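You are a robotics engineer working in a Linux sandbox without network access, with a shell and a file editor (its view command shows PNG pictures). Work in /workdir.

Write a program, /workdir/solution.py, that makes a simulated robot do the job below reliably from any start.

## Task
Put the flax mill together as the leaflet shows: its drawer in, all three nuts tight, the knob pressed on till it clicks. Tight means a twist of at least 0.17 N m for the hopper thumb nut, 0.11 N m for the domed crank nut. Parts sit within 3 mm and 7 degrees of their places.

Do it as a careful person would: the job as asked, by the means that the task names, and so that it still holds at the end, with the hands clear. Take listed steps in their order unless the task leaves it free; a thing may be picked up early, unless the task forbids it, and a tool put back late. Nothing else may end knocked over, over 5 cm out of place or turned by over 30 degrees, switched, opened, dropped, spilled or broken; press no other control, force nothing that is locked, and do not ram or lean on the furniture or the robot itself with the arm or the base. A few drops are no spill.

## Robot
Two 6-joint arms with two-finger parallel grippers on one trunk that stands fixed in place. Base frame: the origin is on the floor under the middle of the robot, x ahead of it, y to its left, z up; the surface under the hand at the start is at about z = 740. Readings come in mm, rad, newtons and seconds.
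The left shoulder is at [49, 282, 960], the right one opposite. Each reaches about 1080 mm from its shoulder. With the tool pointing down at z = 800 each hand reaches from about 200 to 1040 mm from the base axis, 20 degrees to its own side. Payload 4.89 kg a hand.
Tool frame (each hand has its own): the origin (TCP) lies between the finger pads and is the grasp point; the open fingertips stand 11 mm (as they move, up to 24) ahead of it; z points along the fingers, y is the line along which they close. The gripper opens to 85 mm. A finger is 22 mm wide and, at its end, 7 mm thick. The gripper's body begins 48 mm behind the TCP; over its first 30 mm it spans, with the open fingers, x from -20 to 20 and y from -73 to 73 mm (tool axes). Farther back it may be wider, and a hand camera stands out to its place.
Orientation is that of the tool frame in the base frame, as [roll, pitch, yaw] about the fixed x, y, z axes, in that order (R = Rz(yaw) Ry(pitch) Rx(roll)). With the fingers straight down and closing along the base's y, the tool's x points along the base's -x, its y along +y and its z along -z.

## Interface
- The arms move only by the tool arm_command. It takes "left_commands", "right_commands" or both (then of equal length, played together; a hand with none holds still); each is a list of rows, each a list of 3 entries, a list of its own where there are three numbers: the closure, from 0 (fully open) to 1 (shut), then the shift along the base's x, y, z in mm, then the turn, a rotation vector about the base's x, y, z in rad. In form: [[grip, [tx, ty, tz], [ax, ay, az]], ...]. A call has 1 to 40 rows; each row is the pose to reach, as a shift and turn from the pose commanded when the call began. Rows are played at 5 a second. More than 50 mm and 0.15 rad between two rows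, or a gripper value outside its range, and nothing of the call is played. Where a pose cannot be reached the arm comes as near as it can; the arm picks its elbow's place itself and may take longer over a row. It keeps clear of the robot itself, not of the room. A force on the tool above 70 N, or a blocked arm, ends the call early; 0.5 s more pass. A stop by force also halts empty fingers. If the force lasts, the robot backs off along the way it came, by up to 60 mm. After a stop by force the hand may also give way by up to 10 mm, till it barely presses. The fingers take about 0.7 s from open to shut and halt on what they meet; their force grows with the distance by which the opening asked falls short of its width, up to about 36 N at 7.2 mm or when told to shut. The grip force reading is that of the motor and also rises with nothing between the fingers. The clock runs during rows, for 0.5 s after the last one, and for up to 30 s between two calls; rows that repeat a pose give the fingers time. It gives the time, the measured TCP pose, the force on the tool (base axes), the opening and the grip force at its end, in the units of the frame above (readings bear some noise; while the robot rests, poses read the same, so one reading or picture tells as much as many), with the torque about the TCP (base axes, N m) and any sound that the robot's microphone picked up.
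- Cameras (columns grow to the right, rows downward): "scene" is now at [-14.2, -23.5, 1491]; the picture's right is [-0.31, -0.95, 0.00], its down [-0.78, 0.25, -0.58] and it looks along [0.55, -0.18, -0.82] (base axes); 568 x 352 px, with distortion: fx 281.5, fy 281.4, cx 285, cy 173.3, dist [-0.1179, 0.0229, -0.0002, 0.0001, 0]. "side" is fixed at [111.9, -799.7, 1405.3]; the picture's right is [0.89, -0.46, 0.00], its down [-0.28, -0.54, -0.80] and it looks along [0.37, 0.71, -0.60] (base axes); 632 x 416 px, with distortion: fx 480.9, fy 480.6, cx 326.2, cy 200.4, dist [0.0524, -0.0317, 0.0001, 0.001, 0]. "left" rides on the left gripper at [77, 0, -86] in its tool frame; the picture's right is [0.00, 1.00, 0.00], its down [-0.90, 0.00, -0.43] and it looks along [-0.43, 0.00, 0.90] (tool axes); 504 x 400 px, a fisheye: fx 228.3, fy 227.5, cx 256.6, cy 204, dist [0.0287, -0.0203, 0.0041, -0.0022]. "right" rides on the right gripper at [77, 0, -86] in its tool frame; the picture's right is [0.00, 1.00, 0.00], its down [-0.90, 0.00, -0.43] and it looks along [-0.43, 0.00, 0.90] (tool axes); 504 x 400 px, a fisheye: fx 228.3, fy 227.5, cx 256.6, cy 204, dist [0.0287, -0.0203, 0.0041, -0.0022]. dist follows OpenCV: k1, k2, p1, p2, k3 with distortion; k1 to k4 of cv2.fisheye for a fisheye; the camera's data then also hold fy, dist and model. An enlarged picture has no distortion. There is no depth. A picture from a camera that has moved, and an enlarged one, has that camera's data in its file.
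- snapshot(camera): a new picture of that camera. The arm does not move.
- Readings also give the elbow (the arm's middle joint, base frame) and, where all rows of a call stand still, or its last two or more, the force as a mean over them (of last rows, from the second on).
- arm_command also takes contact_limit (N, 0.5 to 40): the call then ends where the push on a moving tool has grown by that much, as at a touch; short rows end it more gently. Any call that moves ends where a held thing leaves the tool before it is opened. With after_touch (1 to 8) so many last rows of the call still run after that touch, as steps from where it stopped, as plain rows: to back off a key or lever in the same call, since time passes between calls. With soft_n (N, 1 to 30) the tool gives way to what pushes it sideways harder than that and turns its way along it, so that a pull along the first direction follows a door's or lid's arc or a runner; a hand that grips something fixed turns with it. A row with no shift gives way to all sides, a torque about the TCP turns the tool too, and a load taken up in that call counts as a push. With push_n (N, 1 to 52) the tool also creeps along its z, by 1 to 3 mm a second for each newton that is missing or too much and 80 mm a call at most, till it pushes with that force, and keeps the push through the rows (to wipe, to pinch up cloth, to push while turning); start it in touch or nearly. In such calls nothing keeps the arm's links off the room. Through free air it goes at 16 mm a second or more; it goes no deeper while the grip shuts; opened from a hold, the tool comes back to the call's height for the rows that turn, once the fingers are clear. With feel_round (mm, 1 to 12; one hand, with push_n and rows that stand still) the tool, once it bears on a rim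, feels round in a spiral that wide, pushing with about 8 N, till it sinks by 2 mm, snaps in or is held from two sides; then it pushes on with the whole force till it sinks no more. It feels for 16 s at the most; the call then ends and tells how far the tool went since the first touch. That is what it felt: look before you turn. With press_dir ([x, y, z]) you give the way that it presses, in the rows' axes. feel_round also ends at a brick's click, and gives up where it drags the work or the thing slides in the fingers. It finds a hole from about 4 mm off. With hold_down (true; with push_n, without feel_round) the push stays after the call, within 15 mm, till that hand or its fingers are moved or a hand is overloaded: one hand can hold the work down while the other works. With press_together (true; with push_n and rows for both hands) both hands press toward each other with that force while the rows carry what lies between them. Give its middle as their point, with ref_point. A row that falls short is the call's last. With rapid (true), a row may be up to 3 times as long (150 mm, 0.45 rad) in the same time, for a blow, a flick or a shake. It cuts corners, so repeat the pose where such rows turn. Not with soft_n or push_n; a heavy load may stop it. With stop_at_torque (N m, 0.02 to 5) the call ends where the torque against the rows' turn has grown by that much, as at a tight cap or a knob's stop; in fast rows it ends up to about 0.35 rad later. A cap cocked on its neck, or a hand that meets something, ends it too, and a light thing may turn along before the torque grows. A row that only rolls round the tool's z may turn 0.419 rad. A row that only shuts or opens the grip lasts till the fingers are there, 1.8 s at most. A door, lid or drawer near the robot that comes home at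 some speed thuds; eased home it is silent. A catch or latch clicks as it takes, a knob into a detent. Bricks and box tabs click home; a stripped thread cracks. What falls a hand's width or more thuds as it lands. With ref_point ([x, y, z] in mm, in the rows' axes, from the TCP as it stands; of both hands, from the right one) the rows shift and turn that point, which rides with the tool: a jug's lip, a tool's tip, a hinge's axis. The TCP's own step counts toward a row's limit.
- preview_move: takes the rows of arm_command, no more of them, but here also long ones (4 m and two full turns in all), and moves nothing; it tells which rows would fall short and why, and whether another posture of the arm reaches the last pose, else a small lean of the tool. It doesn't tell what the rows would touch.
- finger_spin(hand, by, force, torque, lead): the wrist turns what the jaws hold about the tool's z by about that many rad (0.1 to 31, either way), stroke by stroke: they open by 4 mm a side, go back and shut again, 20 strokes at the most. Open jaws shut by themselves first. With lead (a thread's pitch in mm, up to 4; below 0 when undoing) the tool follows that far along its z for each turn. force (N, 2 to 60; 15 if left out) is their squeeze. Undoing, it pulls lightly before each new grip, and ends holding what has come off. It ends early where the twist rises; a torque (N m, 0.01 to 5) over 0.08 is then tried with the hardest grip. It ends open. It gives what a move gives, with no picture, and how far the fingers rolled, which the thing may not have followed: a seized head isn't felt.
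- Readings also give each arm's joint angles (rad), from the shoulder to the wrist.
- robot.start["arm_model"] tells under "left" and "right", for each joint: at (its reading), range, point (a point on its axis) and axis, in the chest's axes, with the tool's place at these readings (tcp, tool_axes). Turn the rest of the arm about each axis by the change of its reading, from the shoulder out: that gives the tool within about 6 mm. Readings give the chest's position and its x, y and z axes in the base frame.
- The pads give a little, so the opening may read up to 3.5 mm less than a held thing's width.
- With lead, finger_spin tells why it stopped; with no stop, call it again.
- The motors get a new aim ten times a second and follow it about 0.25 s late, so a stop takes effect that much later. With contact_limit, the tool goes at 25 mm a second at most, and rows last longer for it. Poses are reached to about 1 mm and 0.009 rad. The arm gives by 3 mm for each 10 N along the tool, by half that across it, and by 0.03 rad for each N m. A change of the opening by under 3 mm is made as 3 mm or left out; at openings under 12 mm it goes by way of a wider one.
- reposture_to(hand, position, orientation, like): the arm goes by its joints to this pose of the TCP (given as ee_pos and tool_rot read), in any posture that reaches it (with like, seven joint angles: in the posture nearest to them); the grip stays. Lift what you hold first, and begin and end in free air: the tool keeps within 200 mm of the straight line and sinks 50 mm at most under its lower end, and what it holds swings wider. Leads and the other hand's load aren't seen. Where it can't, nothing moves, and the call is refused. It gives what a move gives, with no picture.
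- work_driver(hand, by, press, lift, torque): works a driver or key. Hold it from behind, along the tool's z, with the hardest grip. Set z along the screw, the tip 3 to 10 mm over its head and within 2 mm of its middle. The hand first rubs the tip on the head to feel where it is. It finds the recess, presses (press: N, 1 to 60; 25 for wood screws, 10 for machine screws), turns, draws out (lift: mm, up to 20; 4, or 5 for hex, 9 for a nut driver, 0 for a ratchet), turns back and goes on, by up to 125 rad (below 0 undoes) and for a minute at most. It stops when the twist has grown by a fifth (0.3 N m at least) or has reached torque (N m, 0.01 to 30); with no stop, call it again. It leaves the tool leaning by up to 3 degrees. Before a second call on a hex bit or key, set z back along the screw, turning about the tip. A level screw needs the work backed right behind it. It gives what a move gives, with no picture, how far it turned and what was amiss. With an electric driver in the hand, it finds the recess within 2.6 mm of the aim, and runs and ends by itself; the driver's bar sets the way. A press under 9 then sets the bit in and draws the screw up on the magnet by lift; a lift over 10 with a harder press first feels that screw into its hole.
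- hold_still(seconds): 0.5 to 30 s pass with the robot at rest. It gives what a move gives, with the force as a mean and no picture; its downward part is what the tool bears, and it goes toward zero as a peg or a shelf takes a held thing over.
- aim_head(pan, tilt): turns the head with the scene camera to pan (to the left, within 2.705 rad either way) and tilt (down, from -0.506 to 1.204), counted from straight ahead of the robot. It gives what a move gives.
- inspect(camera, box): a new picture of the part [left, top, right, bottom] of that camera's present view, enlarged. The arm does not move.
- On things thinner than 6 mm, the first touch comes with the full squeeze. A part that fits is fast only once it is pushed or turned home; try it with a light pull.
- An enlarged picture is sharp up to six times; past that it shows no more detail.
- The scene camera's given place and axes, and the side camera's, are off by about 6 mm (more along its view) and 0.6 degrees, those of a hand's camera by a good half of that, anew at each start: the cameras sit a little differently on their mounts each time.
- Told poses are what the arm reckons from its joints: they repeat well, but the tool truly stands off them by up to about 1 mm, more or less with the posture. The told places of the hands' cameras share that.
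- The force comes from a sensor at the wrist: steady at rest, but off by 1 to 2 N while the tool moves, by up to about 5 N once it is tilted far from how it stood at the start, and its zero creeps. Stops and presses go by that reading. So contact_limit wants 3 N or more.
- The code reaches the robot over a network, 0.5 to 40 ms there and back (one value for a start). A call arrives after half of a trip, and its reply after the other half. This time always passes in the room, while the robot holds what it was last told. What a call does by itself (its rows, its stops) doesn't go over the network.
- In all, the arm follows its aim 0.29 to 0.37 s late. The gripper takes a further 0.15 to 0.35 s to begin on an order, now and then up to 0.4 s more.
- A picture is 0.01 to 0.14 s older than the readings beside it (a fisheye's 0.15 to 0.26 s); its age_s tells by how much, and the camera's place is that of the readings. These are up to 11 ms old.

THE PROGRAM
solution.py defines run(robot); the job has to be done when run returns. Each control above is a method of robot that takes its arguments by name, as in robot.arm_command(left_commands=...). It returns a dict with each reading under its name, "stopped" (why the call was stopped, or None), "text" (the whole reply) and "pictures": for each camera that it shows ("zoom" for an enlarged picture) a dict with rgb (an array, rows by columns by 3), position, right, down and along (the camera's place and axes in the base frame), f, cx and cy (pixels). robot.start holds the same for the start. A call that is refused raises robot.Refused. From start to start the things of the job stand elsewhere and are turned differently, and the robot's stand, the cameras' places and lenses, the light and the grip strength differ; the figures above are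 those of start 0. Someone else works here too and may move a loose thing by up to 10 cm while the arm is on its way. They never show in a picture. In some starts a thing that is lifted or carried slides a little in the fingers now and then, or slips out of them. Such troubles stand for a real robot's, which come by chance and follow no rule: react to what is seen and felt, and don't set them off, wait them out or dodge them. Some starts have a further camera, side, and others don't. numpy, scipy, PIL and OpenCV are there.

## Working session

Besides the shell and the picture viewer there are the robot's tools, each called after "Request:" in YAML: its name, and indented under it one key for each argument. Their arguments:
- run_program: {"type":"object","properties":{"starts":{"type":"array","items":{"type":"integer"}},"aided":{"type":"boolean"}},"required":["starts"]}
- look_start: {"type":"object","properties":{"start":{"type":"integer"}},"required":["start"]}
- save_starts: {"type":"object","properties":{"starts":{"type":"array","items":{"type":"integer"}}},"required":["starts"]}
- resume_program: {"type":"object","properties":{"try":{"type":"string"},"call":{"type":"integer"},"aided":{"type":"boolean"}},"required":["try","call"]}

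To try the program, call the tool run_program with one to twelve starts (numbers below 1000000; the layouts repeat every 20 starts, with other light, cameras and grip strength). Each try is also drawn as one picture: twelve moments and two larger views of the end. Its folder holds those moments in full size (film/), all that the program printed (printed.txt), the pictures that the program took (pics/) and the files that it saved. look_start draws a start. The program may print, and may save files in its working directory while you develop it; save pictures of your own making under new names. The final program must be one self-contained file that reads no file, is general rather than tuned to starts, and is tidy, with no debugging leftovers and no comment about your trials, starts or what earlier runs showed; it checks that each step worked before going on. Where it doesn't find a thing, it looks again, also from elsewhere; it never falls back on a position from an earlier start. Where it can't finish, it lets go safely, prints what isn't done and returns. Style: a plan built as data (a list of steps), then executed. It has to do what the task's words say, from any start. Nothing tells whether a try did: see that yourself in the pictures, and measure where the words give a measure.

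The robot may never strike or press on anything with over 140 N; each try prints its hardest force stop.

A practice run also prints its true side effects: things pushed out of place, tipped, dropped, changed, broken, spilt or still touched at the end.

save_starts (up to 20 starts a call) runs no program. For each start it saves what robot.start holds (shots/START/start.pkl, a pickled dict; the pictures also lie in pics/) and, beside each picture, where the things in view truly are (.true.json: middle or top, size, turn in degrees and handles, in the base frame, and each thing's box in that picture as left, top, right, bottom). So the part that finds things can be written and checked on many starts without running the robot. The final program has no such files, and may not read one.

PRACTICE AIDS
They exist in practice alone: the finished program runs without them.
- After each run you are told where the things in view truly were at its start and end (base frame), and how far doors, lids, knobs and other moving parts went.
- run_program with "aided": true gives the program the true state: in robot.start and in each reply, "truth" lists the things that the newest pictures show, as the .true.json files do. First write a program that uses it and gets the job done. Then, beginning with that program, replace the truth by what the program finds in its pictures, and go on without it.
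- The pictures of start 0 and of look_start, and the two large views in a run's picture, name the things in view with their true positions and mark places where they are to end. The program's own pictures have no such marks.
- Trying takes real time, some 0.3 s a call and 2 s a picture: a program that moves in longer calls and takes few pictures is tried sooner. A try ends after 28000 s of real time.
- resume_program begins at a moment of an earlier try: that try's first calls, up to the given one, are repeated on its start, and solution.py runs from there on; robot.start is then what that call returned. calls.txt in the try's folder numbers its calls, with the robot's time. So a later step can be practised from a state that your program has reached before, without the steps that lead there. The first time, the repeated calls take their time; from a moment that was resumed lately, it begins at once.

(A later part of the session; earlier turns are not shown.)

```bash
cd /workdir && cat src/c_vision.py
```

```text
# ---------------------------------------------------------------- seeing

# A colour is a region of (log red/green, log green/blue), counted from the table's: a line
# between two ends, and how far from that line it may stray.
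COLOURS = {
    'wood': ((0.15, 0.19), (0.26, 0.38), 0.05),
    'brass': ((0.15, 0.5), (0.3, 1.0), 0.1),
    'brown': ((0.2, 0.06), (0.42, 0.22), 0.05),
    'green': ((-0.12, 0.03), (-0.3, 0.11), 0.04),
    'steel': ((-0.02, -0.03), (0.03, 0.03), 0.05),
    'paper': ((0.0, 0.0), (0.07, 0.13), 0.06),
}
DIRECTIONS = 12


def chroma(colours):
    return -np.diff(colours, axis=-1)


def likeness(hues, colour):
    """From 0 to 1, how like a named colour the hues are."""
    a, b, stray = map(np.float32, COLOURS[colour])
    along = np.clip((hues - a) @ (b - a) / ((b - a) @ (b - a)), 0, 1)
    return np.exp(-0.5 * ((hues - a - along[..., None] * (b - a)) ** 2).sum(-1) / stray ** 2)


class Camera:
    """What is learnt of a hand's camera: how it truly sits on its mount, and its colour cast."""

    def __init__(self):
        self.mount, self.cast = np.eye(4), np.zeros(2, np.float32)


class View:
    """Enlarged pictures that a hand's camera took from one place, with what stood in its way."""

    def __init__(self, camera, pictures, hiders):
        first = pictures[0]
        axes = Rotation.from_matrix(np.stack([first['right'], first['down'], first['along']], 1))
        self.camera, self.pictures, self.hiders = camera, pictures, hiders
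        self.told = pose(first['position'], rot=axes.as_matrix())
        self.blurred = {}

    @property
    def frame(self):
        return self.told @ self.camera.mount

    @property
    def eye(self):
        return self.frame[:3, 3]

    def grain(self, point):
        """The size of a pixel at a point."""
        return max(apply(inv(self.frame), point)[2], 1.0) / np.median([p['f'] for p in self.pictures])

    def colours(self, points, step):
        """The log colours at a 2-D array of points about step apart, and which are in the pictures."""
        local = apply(inv(self.frame), points).astype(np.float32)
        rays = local[..., :2] / np.maximum(local[..., 2:], 1.0)
        total, weights = np.zeros(points.shape, np.float32), np.full(points.shape[:2], 1e-6, np.float32)
        for k, picture in enumerate(self.pictures):
            size = np.float32(picture['rgb'].shape[1::-1])
            pixels = rays * np.float32(picture['f']) + np.float32([picture['cx'], picture['cy']])
            weight = np.clip(np.minimum(pixels, size - 1 - pixels).min(-1), 0, None) ** 2
            if weight.any():
                blur = max(1.0, round(step * picture['f'] / max(np.median(local[..., 2]), 1.0)) / 2)
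                if (k, blur) not in self.blurred:
                    logs = np.log(picture['rgb'].astype(np.float32) + 12)
                    self.blurred[k, blur] = cv2.GaussianBlur(logs, (0, 0), blur)
                seen = cv2.remap(self.blurred[k, blur], pixels, None, cv2.INTER_CUBIC, borderMode=cv2.BORDER_REPLICATE)
                total += seen * weight[..., None]
                weights += weight
        return total / weights[..., None], weights > 0.01

    def flattened(self, points, height):
        """Where points seem to lie on a level plane."""
        eye = self.eye
        return eye[:2] + (points[..., :2] - eye[:2]) * (eye[2] - height) / np.maximum(eye[2] - points[..., 2:], 20)

    def edges(self, shape, frame, others):
        """The points, tangents and solids of a shape's edges that nothing hides."""
        rows, owner = shape.edges(apply(inv(frame), self.eye))
        rows = carried(frame, rows)
        seen = visible(rows[:, 0], self.eye, [(shape, frame), *others, *self.hiders])
        return rows[seen, 0], rows[seen, 1], owner[seen]


class Chart:
    """A view drawn on a level plane, as from straight above: rows run along x, columns along y."""

    def __init__(self, view, low, high, height, step):
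        self.view, self.low, self.height, self.step = view, np.array(low, float), height, step
        x, y = np.meshgrid(*[np.arange(a, b + step, step) for a, b in zip(low, high)], indexing='ij')
        self.places = np.stack([x, y, 0 * x + height], -1)
        colours, covered = view.colours(self.places, step)
        self.known = cv2.erode(covered.astype(np.uint8), np.ones((7, 7))) > 0
        self.hues = chroma(colours) - view.camera.cast
        colours = cv2.GaussianBlur(colours, (0, 0), 0.7)
        dx, dy = cv2.Sobel(colours, -1, 0, 1) / 8, cv2.Sobel(colours, -1, 1, 0) / 8
        self.xx, self.xy, self.yy = [(a * b).sum(2) * self.known for a, b in ((dx, dx), (dx, dy), (dy, dy))]
        self.slope = np.sqrt(self.xx + self.yy)

    def cells(self, points):
        return np.round((self.view.flattened(points, self.height) - self.low) / self.step).astype(np.int32)

    def covered_by(self, bodies):
        """The cells in which (shape, pose) pairs show."""
        mask = np.zeros(self.known.shape, np.uint8)
        for shape, frame in bodies:
            for k in set(shape.owner):
                corners = self.cells(apply(frame, shape.points[shape.owner == k]))[:, ::-1]
                cv2.fillConvexPoly(mask, cv2.convexHull(corners), 1)
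        return cv2.dilate(mask, np.ones((5, 5))) > 0

    def evidence(self, colours):
        """For each colour and direction, how clearly each cell shows such an edge of that colour."""
        a = np.arange(DIRECTIONS, dtype=np.float32)[:, None, None] * np.float32(pi / DIRECTIONS)
        across = np.sqrt(abs(self.xx * np.cos(a) ** 2 + self.xy * np.sin(2 * a) + self.yy * np.sin(a) ** 2))
        sharp = np.maximum(across - np.roll(across, DIRECTIONS // 2, 0), 0)
        sharp /= cv2.dilate(self.slope, np.ones((5, 5))) + 0.025
        span = np.ones((2 * max(2, int(1.2 / self.step)) + 1,) * 2)
        return np.stack([sharp * (0.15 + 0.85 * cv2.dilate(likeness(self.hues, c), span)) for c in colours])


def scan(views, shape, frames, reach, step, others=(), taken=()):
    """The best score, from 0 to 1, and pose among the frames shifted level by up to reach.

    The others may hide the shape; what the taken ones cover in a picture is no evidence."""
    n = int(np.ceil(reach / step))
    shifts = np.arange(-n, n + 1) * step
    colours = sorted({s.colour for s in shape.solids})
    colour_of = np.array([colours.index(s.colour) for s in shape.solids])
    totals = np.zeros((len(frames), len(shifts), len(shifts)), np.float32)
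    counts = np.zeros_like(totals)
    height = apply(frames[0], shape.middle)[2]
    most = 0
    for view in views:
        edges = [view.edges(shape, frame, others) for frame in frames]
        points = np.vstack([e[0] for e in edges])
        if not len(points):
            continue
        corners = np.array([[-1, -1, 0], [1, 1, 0]])[:, None] * (n + 6) * step
        flat = view.flattened(points + corners, height)
        chart = Chart(view, flat[0].min(0), flat[1].max(0), height, step)
        usable = chart.known & ~chart.covered_by([*taken, *view.hiders] if taken else [])
        if not usable.any():
            continue
        evidence = chart.evidence(colours) * usable
        most = max(most, len(points) / len(frames))
        for total, count, (points, tangents, owner) in zip(totals, counts, edges):
            run = view.flattened(points + 0.1 * tangents, height) - view.flattened(points, height)
            way = np.round(np.arctan2(run[:, 0], -run[:, 1]) * DIRECTIONS / pi).astype(int) % DIRECTIONS
            cells = chart.cells(points[:, None] + np.outer(shifts, [1, 1, 0]))
            rows, columns = cells[:, :, None, 0], cells[:, None, :, 1]
            total += evidence[colour_of[owner, None, None], way[:, None, None], rows, columns].sum(0)
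            count += usable[rows, columns].sum(0)
    scores = totals / (np.maximum(counts, 0.6 * most) + 0.1 * most + 3)
    k, i, j = np.unravel_index(scores.argmax(), scores.shape)
    return float(scores[k, i, j]), shift(shifts[i], shifts[j]) @ frames[k]


def nearest_edges(view, points, normals, reach, step):
    """How far along its normal each point lies from an edge in the picture, and how sure that is."""
    t = np.arange(-np.ceil(reach / step) - 1.5, np.ceil(reach / step) + 1.6, 0.5) * step
    colours, covered = view.colours(points[:, None] + t[:, None] * normals[:, None], step)
    slope, t = norm(colours[:, 2:] - colours[:, :-2], axis=2), t[2:-2]
    before, here, after = slope[:, :-2], slope[:, 1:-1], slope[:, 2:]
    merit = (here > before) * (here >= after) * here / (here + 0.04) * np.exp(-1.4 * (t / reach) ** 2)
    best = np.arange(len(points)), merit.argmax(1)
    a, b, c = before[best], here[best], after[best]
    offset = t[best[1]] + step * np.clip(0.25 * (a - c) / np.minimum(a - 2 * b + c, -1e-9), -0.5, 0.5)
    return offset, (merit[best] > 0) * covered.all(1) * np.clip((b - 0.008) / (b + 0.04), 0, 1)


def nudge(amounts):
    return shift(*amounts[:3]) @ turn(*amounts[3:])


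def refine(views, shape, frame, play, reaches, others=(), pivot=None, mount_play=np.zeros(6)):
    """The pose near a frame at which a shape's edges lie best on those in the pictures.

    The plays tell how far the shape, and the camera on its mount, may shift along and turn about
    their axes; the shape's are those of the pivot, if given. The camera is corrected in place."""
    pivot = frame if pivot is None else pivot
    offside = inv(pivot) @ frame
    stiffness = np.diag(1 / (np.r_[play, mount_play] + 1e-6) ** 2)
    moved = np.zeros(12)
    for reach in reaches:
        rows = []
        for view in views:
            points, tangents, owner = view.edges(shape, frame, others)
            if len(points):
                grain = view.grain(points.mean(0))
                normals = unit(np.cross(tangents, points - view.eye))
                offset, sure = nearest_edges(view, points, normals, max(reach, 2 * grain), grain)
                effects = []
                for origin, sign in ((pivot, 1), (view.frame, -1)):
                    n = sign * normals @ origin[:3, :3]
                    effects += [n, np.cross(apply(inv(origin), points), n)]
                spread = np.full(len(points), max(0.35 * reach, 0.8 * grain))
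                rows.append(np.column_stack(effects + [offset, sure * shape.trust[owner], spread]))
        if not rows:
            break
        effect, (offset, sure, spread) = np.vstack(rows)[:, :12], np.vstack(rows)[:, 12:].T
        change = np.zeros(12)
        for _ in range(6):
            weighted = effect.T * sure / (1 + ((offset - effect @ change) / spread) ** 2) ** 2 / (3 * spread) ** 2
            change = np.linalg.solve(weighted @ effect + stiffness, weighted @ offset - stiffness @ moved)
        moved += change
        pivot = pivot @ nudge(change[:6])
        frame = pivot @ offside
        if np.any(mount_play):
            views[0].camera.mount = views[0].camera.mount @ nudge(change[6:])
    return frame


def match(views, shape, frame, reach, swing, others=(), taken=(), finest=None):
    """The score and pose of a shape within a level reach and a swing about the upright of a frame."""
    grain = finest or max(0.25, 1.2 * min(v.grain(frame[:3, 3]) for v in views))
    step = max(grain, shape.radius / 35, reach / 45)
    swing = min(swing, shape.period / 2)
    while True:
        angle = min(1.6 * step / shape.radius, 0.15)
        n = int(swing / angle + 0.5)
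        frames = [turn_about(frame, a * angle, shape.middle) for a in range(-n, n + 1)]
        score, frame = scan(views, shape, frames, reach, step, others, taken)
        if step <= grain and reach <= 4 * step:
            return score, frame
        reach, swing, step = 1.5 * step, min(swing, 1.2 * angle), max(step / 2.5, grain)


def calibrate(views, shape, frame):
    """Corrects the mount of the views' camera on a shape that stands on the table; gives its pose."""
    camera, terms, seeming = views[0].camera, [], []
    low = min(views, key=lambda v: v.eye[2])
    rise = max(range(-12, 13, 4), key=lambda z: match([low], shape, shift(z=z) @ frame, 18, 0.05, finest=1.0)[0])
    camera.mount = camera.mount @ shift(*-rise * low.frame[2, :3])
    for view in views:
        seeming.append(match([view], shape, frame, 18, 0.05, finest=1.0)[1])
        top = apply(frame, [0, 0, shape.high[2]]) - view.eye
        axes, level = view.frame[:3, :3], np.c_[np.eye(2), -top[:2] / top[2]]
        terms.append(np.c_[20 * np.eye(2), -4 * level @ axes, -0.008 * level @ np.cross(axes.T, top).T])
    terms, offsets = np.vstack(terms), np.concatenate([(f - frame)[:2, 3] for f in seeming])
    answer = np.linalg.solve(terms.T @ terms + np.eye(8), terms.T @ offsets)
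    camera.mount = camera.mount @ nudge(np.r_[4 * answer[2:5], 0.008 * answer[5:]])
    frame = pose(frame[:3, 3] + np.r_[20 * answer[:2], 0], rot=seeming[0][:3, :3])
    return refine(views, shape, frame, (5, 5, 0, 0, 0, 0.05), (2.5, 2, 1.5, 1.5, 1, 1, 0.8, 0.6, 0.5, 0.4),
                  mount_play=(4, 4, 5, 0.01, 0.01, 0.01))


class Survey:
    """Views of the table from high up: where it is bare, and where a thing may lie."""

    LOW, HIGH, STEP = np.array([120.0, -720.0]), np.array([1000.0, 720.0]), 3.0

    def __init__(self, views):
        self.views = views
        self.charts = [Chart(v, self.LOW, self.HIGH, TABLE, self.STEP) for v in views]
        for chart in self.charts:
            chart.known &= ~chart.covered_by(chart.view.hiders)
        plain = np.any([c.known & (likeness(c.hues, 'steel') > 0.8) & (c.slope < 0.03) for c in self.charts], axis=0)
        plain = cv2.morphologyEx(plain.astype(np.uint8), cv2.MORPH_OPEN, np.ones((5, 5)))
        _, labels, sizes, _ = cv2.connectedComponentsWithStats(plain, connectivity=4)
        self.bare = labels == 1 + np.argmax(np.r_[sizes[1:, cv2.CC_STAT_AREA], 0])
        top = np.zeros(plain.shape, np.uint8)
        if self.bare.any():
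            cv2.fillConvexPoly(top, cv2.convexHull(cv2.findNonZero(self.bare.astype(np.uint8))), 1)
        self.inland = cv2.distanceTransform(np.pad(top, 1), cv2.DIST_L2, 5)[1:-1, 1:-1] * self.STEP

    def from_edge(self, points):
        """How far inside the table's edge points lie."""
        cells = np.round((points[..., :2] - self.LOW) / self.STEP).astype(int)
        cells = np.clip(cells, 0, np.array(self.inland.shape) - 1)
        return self.inland[cells[..., 0], cells[..., 1]]

    def spots(self, shape, taken, most):
        """The likeliest places of a shape's middle, going by its colour alone."""
        colour, found = shape.solids[0].colour, []
        for chart in self.charts:
            cue = likeness(chart.hues, colour) * (chart.known & (self.inland > 6) & ~chart.covered_by(taken))
            if colour == 'steel':
                cue *= np.clip(chart.slope / 0.05 - 0.5, 0, 1)
            cue = cv2.GaussianBlur(cue.astype(np.float32), (0, 0), 0.55 * shape.radius / self.STEP)
            eye = chart.view.eye
            for i, j in np.argwhere((cue == cv2.dilate(cue, np.ones((5, 5)))) & (cue > 0.06)):
                found.append((cue[i, j], eye + (chart.places[i, j] - eye) * (1 - shape.middle[2] / (eye[2] - TABLE))))
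        spots = []
        for _, place in sorted(found, key=lambda f: -f[0]):
            if all(norm(place - other) > 8 + 0.3 * shape.radius for other in spots):
                spots.append(place)
        return spots[:most]

    def nearest(self, place):
        """The views that look down on a place steeply enough, or else the steepest."""
        slant = [norm((v.eye - place)[:2]) / (v.eye - place)[2] for v in self.views]
        return [v for v, s in zip(self.views, slant) if s <= max(0.65, min(slant))]

    def test(self, shape, place, taken):
        """The score and pose of a shape with its middle near a place; small shapes are not turned."""
        return match(self.nearest(place), shape, shift(*place[:2] - shape.middle[:2], TABLE),
                     8 + 0.4 * max(shape.radius, shape.high[2] / 2), pi * (shape.radius > 40), taken=taken)

    def find(self, shape, taken):
        """The score and pose of the best match of a shape on the table."""
        spots = self.spots(shape, taken, 2 if shape.radius > 40 else 7)
        return max((self.test(shape, place, taken) for place in spots), key=lambda t: t[0], default=(0, None))
```

```bash
cd /workdir && cat src/d_hand.py src/e_bench.py
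```

```text
# ---------------------------------------------------------------- a hand

class Trouble(Exception):
    """Something went wrong that another attempt may mend."""


class Hand:
    ROW_SHIFT, ROW_TURN, ROW_ROLL, ROWS = 48.0, 0.145, 0.41, 40
    WRIST_RANGE, WRIST_OFFSET, REACH = 2.95, 134.0, 860.0

    def __init__(self, robot, side):
        self.robot, self.side, self.sign = robot, side, 1 if side == 'left' else -1
        self.base = np.array(robot.start['arm_model'][side]['point'][0][:2], float)
        self.lens = robot.start['pictures'][side]
        self.camera = Camera()
        self.load, self.hold, self.hold_score, self.closure = None, None, 0.0, 0.0
        self.read(robot.start)

    def read(self, reply):
        def reading(name):
            return np.array(reply[f'{self.side}_{name}'], float)

        self.tool = pose(reading('ee_pos'), rot=Rotation.from_euler('xyz', reading('tool_rot')).as_matrix())
        self.opening, self.force, self.torque = float(reading('opening')), reading('ft_force'), reading('torque')
        self.stopped, self.text = reply['stopped'], reply['text']

    def distance(self, place):
        return norm(place[:2] - self.base)

    def heading(self, tool):
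        """The yaw of a hand at this place whose last joint stands in the middle of its range."""
        x, y = tool[:2, 3] - self.base
        return np.arctan2(y, x) + self.sign * np.arcsin(min(self.WRIST_OFFSET / np.hypot(x, y), 1))

    def wrist(self, tool):
        return wrap(yaw_of(tool) - self.heading(tool))

    def can_turn_to(self, tool):
        return abs(self.wrist(tool)) < self.WRIST_RANGE

    def bodies(self, tool, opening=None):
        """The (shape, pose) pairs of the hand at a pose, with its load unless an opening is given."""
        if opening is None and self.load:
            return self.bodies(tool, self.opening) + [(self.load.shape, tool @ self.hold)]
        return [(fingers(round(self.opening if opening is None else opening)), tool), (WRIST, tool)]

    def lowest(self, tool):
        return min(apply(frame, shape.points)[:, 2].min() for shape, frame in self.bodies(tool))

    def way(self, start, end):
        """Poses a row apart along a straight line, the wrist turning within its range."""
        swing = self.wrist(end) - self.wrist(start) + wrap(self.heading(end) - self.heading(start))
        lean = Rotation.from_matrix((turn(z=-swing) @ end)[:3, :3] @ start[:3, :3].T).as_rotvec()
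        run = (end - start)[:3, 3]
        n = int(max(norm(run) / self.ROW_SHIFT, (abs(swing) + norm(lean)) / self.ROW_TURN)) + 1
        return [pose(start[:3, 3] + t * run, rot=(turn(z=t * swing) @ turn(*t * lean) @ start)[:3, :3])
                for t in np.arange(1, n + 1) / n]

    def play(self, rows, **options):
        """Plays (closure, pose) rows until they end or are stopped; tells whether they were stopped."""
        for k in range(0, len(rows), self.ROWS):
            back = self.tool[:3, :3].T
            commands = [[float(closure), (tool - self.tool)[:3, 3].tolist(),
                         Rotation.from_matrix(tool[:3, :3] @ back).as_rotvec().tolist()]
                        for closure, tool in rows[k:k + self.ROWS]]
            self.read(self.robot.arm_command(**{f'{self.side}_commands': commands}, **options))
            self.closure = commands[-1][0]
            if self.stopped:
                break
        if self.load:
            self.load.frame = self.tool @ self.hold
        return bool(self.stopped)

    def move(self, *poses, opening=None, rest=0, **options):
        """Goes through the poses; tells whether a limit among the options stopped the hand."""
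        path = []
        for start, end in zip([self.tool, *poses], poses):
            path += path[-1:] + self.way(start, end)
        closure = self.closure if opening is None else 1 - min(opening, 85) / 85
        stopped = self.play([(closure, tool) for tool in path + path[-1:] * rest], **options)
        if self.load and not self.grips(self.load.kind):
            lost, self.load = self.load, None
            raise Trouble(f'the {lost.kind} has left the fingers')
        if not options:
            miss = inv(self.tool) @ poses[-1]
            if stopped or norm(miss[:3, 3]) > 4 or Rotation.from_matrix(miss[:3, :3]).magnitude() > 0.05:
                raise Trouble(f'the {self.side} hand did not get there: {self.stopped or "out of reach"}')
        return stopped

    def rise(self, height, **options):
        return self.move(shift(z=height) @ self.tool, **options)

    def open(self, opening):
        self.load = None
        self.play([(1 - min(opening, 85) / 85, self.tool)])

    def grips(self, kind):
        return -2.5 < self.opening - GRIPS[kind].width < 3.5

    def pictures(self, boxes, with_load=True):
        shots = [self.robot.inspect(camera=self.side, box=[int(b) for b in box])['pictures']['zoom'] for box in boxes]
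        hiders = self.bodies(self.tool)
        return View(self.camera, shots, hiders[:1] + hiders[2:] * with_load)

    def look(self, centre, radius, with_load=True):
        """An enlarged view of what lies within a radius of a point."""
        x, y, z = apply(inv(self.tool @ LENS @ self.camera.mount), centre)
        f, size = self.lens['f'], np.array(self.lens['rgb'].shape[1::-1])
        half = np.clip(f * np.arctan(radius / norm([x, y, z])), 42, 150)
        pixel = f * np.arctan2(np.hypot(x, y), z) * unit(np.array([x, y])) + [self.lens['cx'], self.lens['cy']]
        pixel = np.clip(pixel, half, size - half)
        return self.pictures([np.r_[pixel - half, pixel + half]], with_load)


# ---------------------------------------------------------------- finding, fetching and carrying

SPARE = 14.0
SEEN = 0.25
FINE = (0.8, 0.5, 0.4, 0.3)


class Bench:
    """The two hands and what is known of the things on the table."""

    TILES = [(u, v, u + 140, v + 140) for u in (126, 246) for v in (0, 120)]

    def __init__(self, robot):
        self.hands = [Hand(robot, 'left'), Hand(robot, 'right')]
        self.things = {kind: Thing(kind) for kind in SHAPES}
        self.things['second thumb nut'] = Thing('thumb nut')
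        self.leaflet, self.body = self.things['leaflet'], self.things['body']
        self.body.fitted = True
        self.survey = None

    def bodies(self, *but):
        """The (shape, pose) pairs of the things that stand in a known place."""
        but = [*but, *(hand.load for hand in self.hands)]
        return [(t.shape, t.frame) for t in self.things.values() if t.frame is not None and t not in but]

    def loose(self):
        return [t for t in self.things.values() if not t.fitted and t is not self.leaflet]

    def fitted(self):
        return [t for t in self.things.values() if t.fitted]

    def mill(self):
        """The shape of the body with all that is on it so far, in the body's frame."""
        fitted = self.fitted()
        if len(fitted) == 1:
            return self.body.shape
        return joined([(t.shape, inv(self.body.frame) @ t.frame) for t in fitted])

    def mill_is_at(self, frame):
        change = frame @ inv(self.body.frame)
        for thing in self.fitted():
            thing.frame = change @ thing.frame

    def other(self, hand):
        return self.hands[hand is self.hands[0]]

    def hand_for(self, *places):
        return min(self.hands, key=lambda hand: max(hand.distance(p) for p in places))

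    # ---- moving

    def above(self, hand, tool):
        """A pose lifted till the hand and its load are over all the parts."""
        top = max([TABLE + 104] + [t.top for t in self.fitted() if t.frame is not None])
        return shift(z=max(0, top + 15 - hand.lowest(tool))) @ tool

    def travel(self, hand, goal, opening=None, rest=2):
        """Goes up, across and down to a goal."""
        start, end = self.above(hand, hand.tool), self.above(hand, goal)
        obstacles = [(self.leaflet.shape, self.leaflet.frame)] if self.leaflet.frame is not None else []
        for extra in range(0, 241, 30):
            ends = [shift(z=extra) @ start, shift(z=extra) @ end]
            if all(clearance(hand.bodies(tool), obstacles) > 10 for tool in hand.way(*ends)[:-1]):
                break
        else:
            raise Trouble('there is no way past the leaflet')
        corners = [c for c, near in zip(ends, (hand.tool, goal)) if abs((c - near)[2, 3]) > 2]
        hand.move(*corners, goal, opening=opening, rest=rest)

    def park(self, hand):
        place = pose([400, 430 * hand.sign, TABLE + 350]) @ DOWN
        if apart(hand.tool, place) > 20:
            self.travel(hand, place, rest=0)

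    def use(self, hand):
        self.park(self.other(hand))
        return hand

    # ---- surveying

    def overlook(self, x=520, y=240):
        """A view of the table by each hand."""
        stations = [pose([x, y * hand.sign, TABLE + 450]) @ DOWN for hand in self.hands]
        for hand, station in sorted(zip(self.hands, stations), key=lambda pair: abs(pair[0].tool[1, 3])):
            hand.move(shift(z=(station - hand.tool)[2, 3] * 0.6) @ hand.tool, station, opening=85, rest=2)
        views = [hand.pictures(self.TILES) for hand in self.hands]
        for view in views:
            chart = Chart(view, view.eye[:2] - [120, 220], view.eye[:2] + [220, 220], TABLE, 4)
            view.camera.cast = view.camera.cast + np.median(chart.hues[chart.known], 0)
        return views

    def find_mill(self, views):
        self.survey = Survey(views)
        score, frame = match(views, self.leaflet.shape, shift(700, 0, TABLE), 250, 0.45, finest=2.5)
        self.leaflet.frame = frame if score > 0.15 else None
        taken = [(self.leaflet.shape, frame)] if score > 0.15 else []
        if self.body.frame is None:
            score, frame = self.survey.find(self.body.shape, taken)
            self.body.frame = frame if score > 0.2 else None
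        else:
            score, frame = match(views, self.mill(), self.body.frame, 12, 0.1, taken=taken, finest=1.0)
            if score < SEEN:
                score, frame = match(views, self.mill(), self.body.frame, 120, 1.5, taken=taken, finest=1.0)
            if score > 0.2:
                self.mill_is_at(frame)
        return score > 0.2

    def find_parts(self):
        """Finds the loose parts, the large ones first; tells whether all were found."""
        loose = self.loose()
        for thing in loose:
            thing.frame = None
        for thing in loose:
            if thing.kind not in BRASS:
                score, frame = self.survey.find(thing.shape, self.bodies())
                thing.frame = frame if score > 0.2 else None
        brass = [t for t in loose if t.kind in BRASS]
        spots = self.survey.spots(SHAPES['bush'], self.bodies(), len(brass) + 1) if brass else []
        tried = [[self.survey.test(t.shape, spot, self.bodies()) for spot in spots] for t in brass]
        for k, j in zip(*linear_sum_assignment([[-t[0] for t in row] for row in tried] or np.zeros((0, 0)))):
            brass[k].frame = tried[k][j][1] if tried[k][j][0] > 0.2 else None
        return all(t.frame is not None for t in loose)

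    def look_round(self, views=None):
        """Finds everything anew, looking from other places too if something is missing."""
        views = views or self.overlook()
        for station in ((640, 170), (420, 330), None):
            if self.find_mill(views) and self.find_parts() or not station:
                return
            views = views + self.overlook(*station)

    def set_up_camera(self, hand):
        """Calibrates a hand's camera on the body; gives how much like the slot each long side looks."""
        self.use(hand)
        frame, views = self.body.frame, []
        sides = [frame @ pose([0, 0, 135], yaw) @ shift(-60) @ DOWN for yaw in (-pi / 2, pi / 2)]
        sides = [s if hand.can_turn_to(s) else turn_about(s, -0.3 * np.sign(hand.wrist(s))) for s in sides]
        sides.sort(key=lambda tool: abs(hand.wrist(tool)))
        high = [pose(frame[:3, 3] + [20, y * hand.sign, 330]) @ DOWN for y in (110, -70)]
        for tool in high + sides:
            while clearance(hand.bodies(tool), self.bodies()) < 10:
                tool = shift(z=15) @ tool
            self.travel(hand, tool, opening=85)
            views.append(hand.look(apply(frame, [0, 0, 70]), 115))
        frame = calibrate(views, self.body.shape, frame)
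        if min(scan([view], self.body.shape, [frame], 0, 0.7)[0] for view in views) < 0.3:
            hand.camera.mount = np.eye(4)
            raise Trouble('the body does not look the same from all sides')
        self.body.frame = frame
        return np.array([match(views[2:], SLOT, frame @ turn(z=yaw), 0.5, 0, [(self.body.shape, frame)], finest=0.7)[0]
                         for yaw in (0, pi)])

    # ---- looking closely

    def sight(self, hand, thing, reach):
        """Measures where a loose thing stands, and makes sure that it is what it was taken for."""
        shape, others = thing.shape, self.bodies(thing)
        view = hand.look(thing.middle, max(shape.radius, shape.high[2] * 0.35) + reach + 4)
        swing = pi if shape.radius < 40 else 0.02 * reach
        score, frame = match([view], shape, thing.frame, reach, swing, others)
        if thing.kind in BRASS:
            def merit(other):
                likeness_ = match([view], other.shape, frame, 5, 0, others)[0]
                return likeness_ * len(view.edges(other.shape, frame, others)[0]) ** 0.25

            truly = max([thing] + [t for t in self.loose() if t.kind in BRASS and t.kind != thing.kind], key=merit)
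            if truly is not thing and match([view], truly.shape, frame, 5, 0, others)[0] > SEEN:
                thing.frame, truly.frame = truly.frame, frame
                return False
        if score < SEEN:
            raise Trouble(f'the {thing.kind} is not where it was')
        thing.frame = refine([view], shape, frame, (2, 2, 0, 0, 0, 0.1 * bool(shape.period)), FINE, others)
        return True

    def sight_mill(self, hand):
        """Measures where the mill stands; gives the view."""
        mill, frame = self.mill(), self.body.frame
        others = self.bodies(*self.fitted())
        view = hand.look(apply(frame, [0, 0, 0.4 * mill.high[2] + 50]), 95)
        score, frame = match([view], mill, frame, 8, 0.05, others, finest=0.6)
        if score < SEEN:
            raise Trouble('the mill is not where it was')
        self.mill_is_at(refine([view], mill, frame, (2, 2, 0, 0, 0, 0.03), (1.2, 0.8, 0.6), others))
        return view

    def sight_load(self, hand):
        """Measures how the load sits in the fingers now; gives how far it has slid."""
        thing, before = hand.load, hand.load.frame
        view = hand.look(thing.middle, max(thing.shape.radius, thing.shape.high[2] * 0.4) + 12, with_load=False)
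        pads = hand.tool @ shift(z=fingertip(hand.opening) - 5)
        step = max(0.3, thing.shape.radius / 120)
        frame = refine([view], thing.shape, before, (0.5, 0.2, 0.3, 0.002, 0.01, 0.003), FINE, pivot=pads)
        score = scan([view], thing.shape, [frame], 0, step)[0]
        if score < 0.8 * hand.hold_score:
            slid = [pads @ shift(z=z) @ turn(y=a) @ inv(pads) @ before
                    for z in (-2, 0, 2, 4, 6, 9) for a in np.arange(-0.5, 0.51, 0.0625)]
            frame = scan([view], thing.shape, slid, 9, 2 * step)[1]
            frame = refine([view], thing.shape, frame, (2, 1, 2, 0.002, 0.1, 0.01), (1.5, 1) + FINE, pivot=pads)
            score = scan([view], thing.shape, [frame], 0, step)[0]
            if score < 0.65 * hand.hold_score:
                raise Trouble(f'the {thing.kind} sits askew in the fingers')
        thing.frame, hand.hold = frame, inv(hand.tool) @ frame
        return norm((frame - before)[:3, 3])

    # ---- taking and leaving

    def grasp_for(self, hand, thing, merit=lambda hold: 0):
        """The tool pose and the opening with which a thing is best taken.

        Merit rates the thing's pose in the tool frame for what is to be done with it."""
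        grip, others = GRIPS[thing.kind], self.bodies(thing)
        top = apply(thing.frame, [[*grip.at, thing.shape.high[2]]])
        options = []
        for tool in grip.tools():
            hold, tool = inv(tool), thing.frame @ tool
            if hand.can_turn_to(tool):
                for opening in (max(grip.width + SPARE, 26), grip.width + 8)[thing is self.body:]:
                    gap = clearance(hand.bodies(tool, opening), others, 8)
                    if gap > 5:
                        break
                if gap > 1.5:
                    in_view = visible(top, (tool @ LENS)[:3, 3], others)[0]
                    effort = abs(hand.wrist(tool) - hand.wrist(hand.tool)) + abs(hand.wrist(tool))
                    options.append((gap + 0.3 * opening + 5 * in_view - 0.5 * effort + merit(hold), tool, opening))
        best = max(options, key=lambda option: option[0], default=(-np.inf,))
        return best[1:] if np.isfinite(best[0]) else None

    def pick(self, hand, thing, merit=lambda hold: 0):
        """Takes a loose thing in a hand; tells whether it was the thing that it seemed to be."""
        self.use(hand)
        for reach in (16, 5):
            grasp = self.grasp_for(hand, thing, merit)
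            if not grasp:
                raise Trouble(f'there is no room for the fingers at the {thing.kind}')
            tool, opening = grasp
            hover = shift(z=thing.top + 8 - tool[2, 3] + fingertip(opening)) @ tool
            if reach > 5:
                self.travel(hand, self.above(hand, hover) @ shift(-20), opening)
            elif abs(hand.wrist(hover) - hand.wrist(hand.tool)) < 0.15:
                hand.move(hover, opening=opening, rest=2)
            else:
                self.travel(hand, hover, opening)
            if not self.sight(hand, thing, reach):
                return False
        if not thing.shape.period:
            thing.frame = pose(thing.frame[:3, 3], yaw_of(hand.tool))
        tool = min((thing.frame @ t for t in GRIPS[thing.kind].tools()), key=lambda t: abs(wrap(yaw_of(t) - yaw_of(tool))))
        self.grab(hand, thing, tool)
        view = hand.look(thing.middle, max(thing.shape.radius, thing.shape.high[2] * 0.4) + 12, with_load=False)
        frame = match([view], thing.shape, thing.frame, 3, 0.3 if thing.shape.radius < 20 else 0.04)[1]
        thing.frame = refine([view], thing.shape, frame, (2, 2, 0, 0, 0, 0.05 * bool(thing.shape.period)), FINE)
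        hand.hold = inv(hand.tool) @ thing.frame
        hand.hold_score = scan([view], thing.shape, [thing.frame], 0, max(0.3, thing.shape.radius / 120))[0]
        return True

    def grab(self, hand, thing, tool):
        """Comes straight down to a tool pose and shuts the fingers on a thing."""
        over = shift(z=max(0, hand.tool[2, 3] - tool[2, 3] - 4)) @ tool
        if hand.move(over, tool, contact_limit=5) and hand.tool[2, 3] > tool[2, 3] + 2.5:
            raise Trouble(f'the fingers met something on the way down to the {thing.kind}')
        hand.open(0)
        if not hand.grips(thing.kind):
            hand.open(GRIPS[thing.kind].width + SPARE)
            raise Trouble(f'the fingers did not close on the {thing.kind}')
        hand.load, hand.hold = thing, inv(hand.tool) @ thing.frame

    def release(self, hand, spare=10):
        hand.open(max(hand.opening + spare, 20))

    def free_spot(self, hand, thing, near, keep_clear):
        """An upright pose for a thing on the bare table, as near to a place as there is room."""
        shape = thing.shape
        r = shape.radius + 25
        halo = Shape(Lathe('', [(r, 0), (r, 40), (max(r, 55), 41), (max(r, 70), 140)]))
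        places = np.array([(x, y, TABLE) for x in range(280, 760, 20) for y in range(-500, 501, 20)], float)
        places = places[self.survey.from_edge(places) > r + 10]
        obstacles = self.bodies(thing) + keep_clear
        for place in sorted(places, key=lambda p: norm(p[:2] - near[:2])):
            if 300 < hand.distance(place) < hand.REACH - 80 and clearance([(halo, shift(*place))], obstacles, 3) > 2:
                return pose(place, yaw_of(thing.frame)) @ shift(*-shape.middle[:2])
        raise Trouble(f'there is no room to put the {thing.kind} down')

    def put_down(self, hand, near, keep_clear):
        thing = hand.load
        spot = self.free_spot(hand, thing, near, keep_clear)
        if not hand.can_turn_to(spot @ inv(hand.hold)):
            spot = turn_about(spot, -0.4 * np.sign(hand.wrist(spot @ inv(hand.hold))), thing.shape.middle)
        self.travel(hand, shift(z=30) @ spot @ inv(hand.hold))
        self.sight_load(hand)
        hand.move(shift(z=-8) @ spot @ inv(hand.hold), contact_limit=4)
        self.release(hand)
        thing.frame = spot
```

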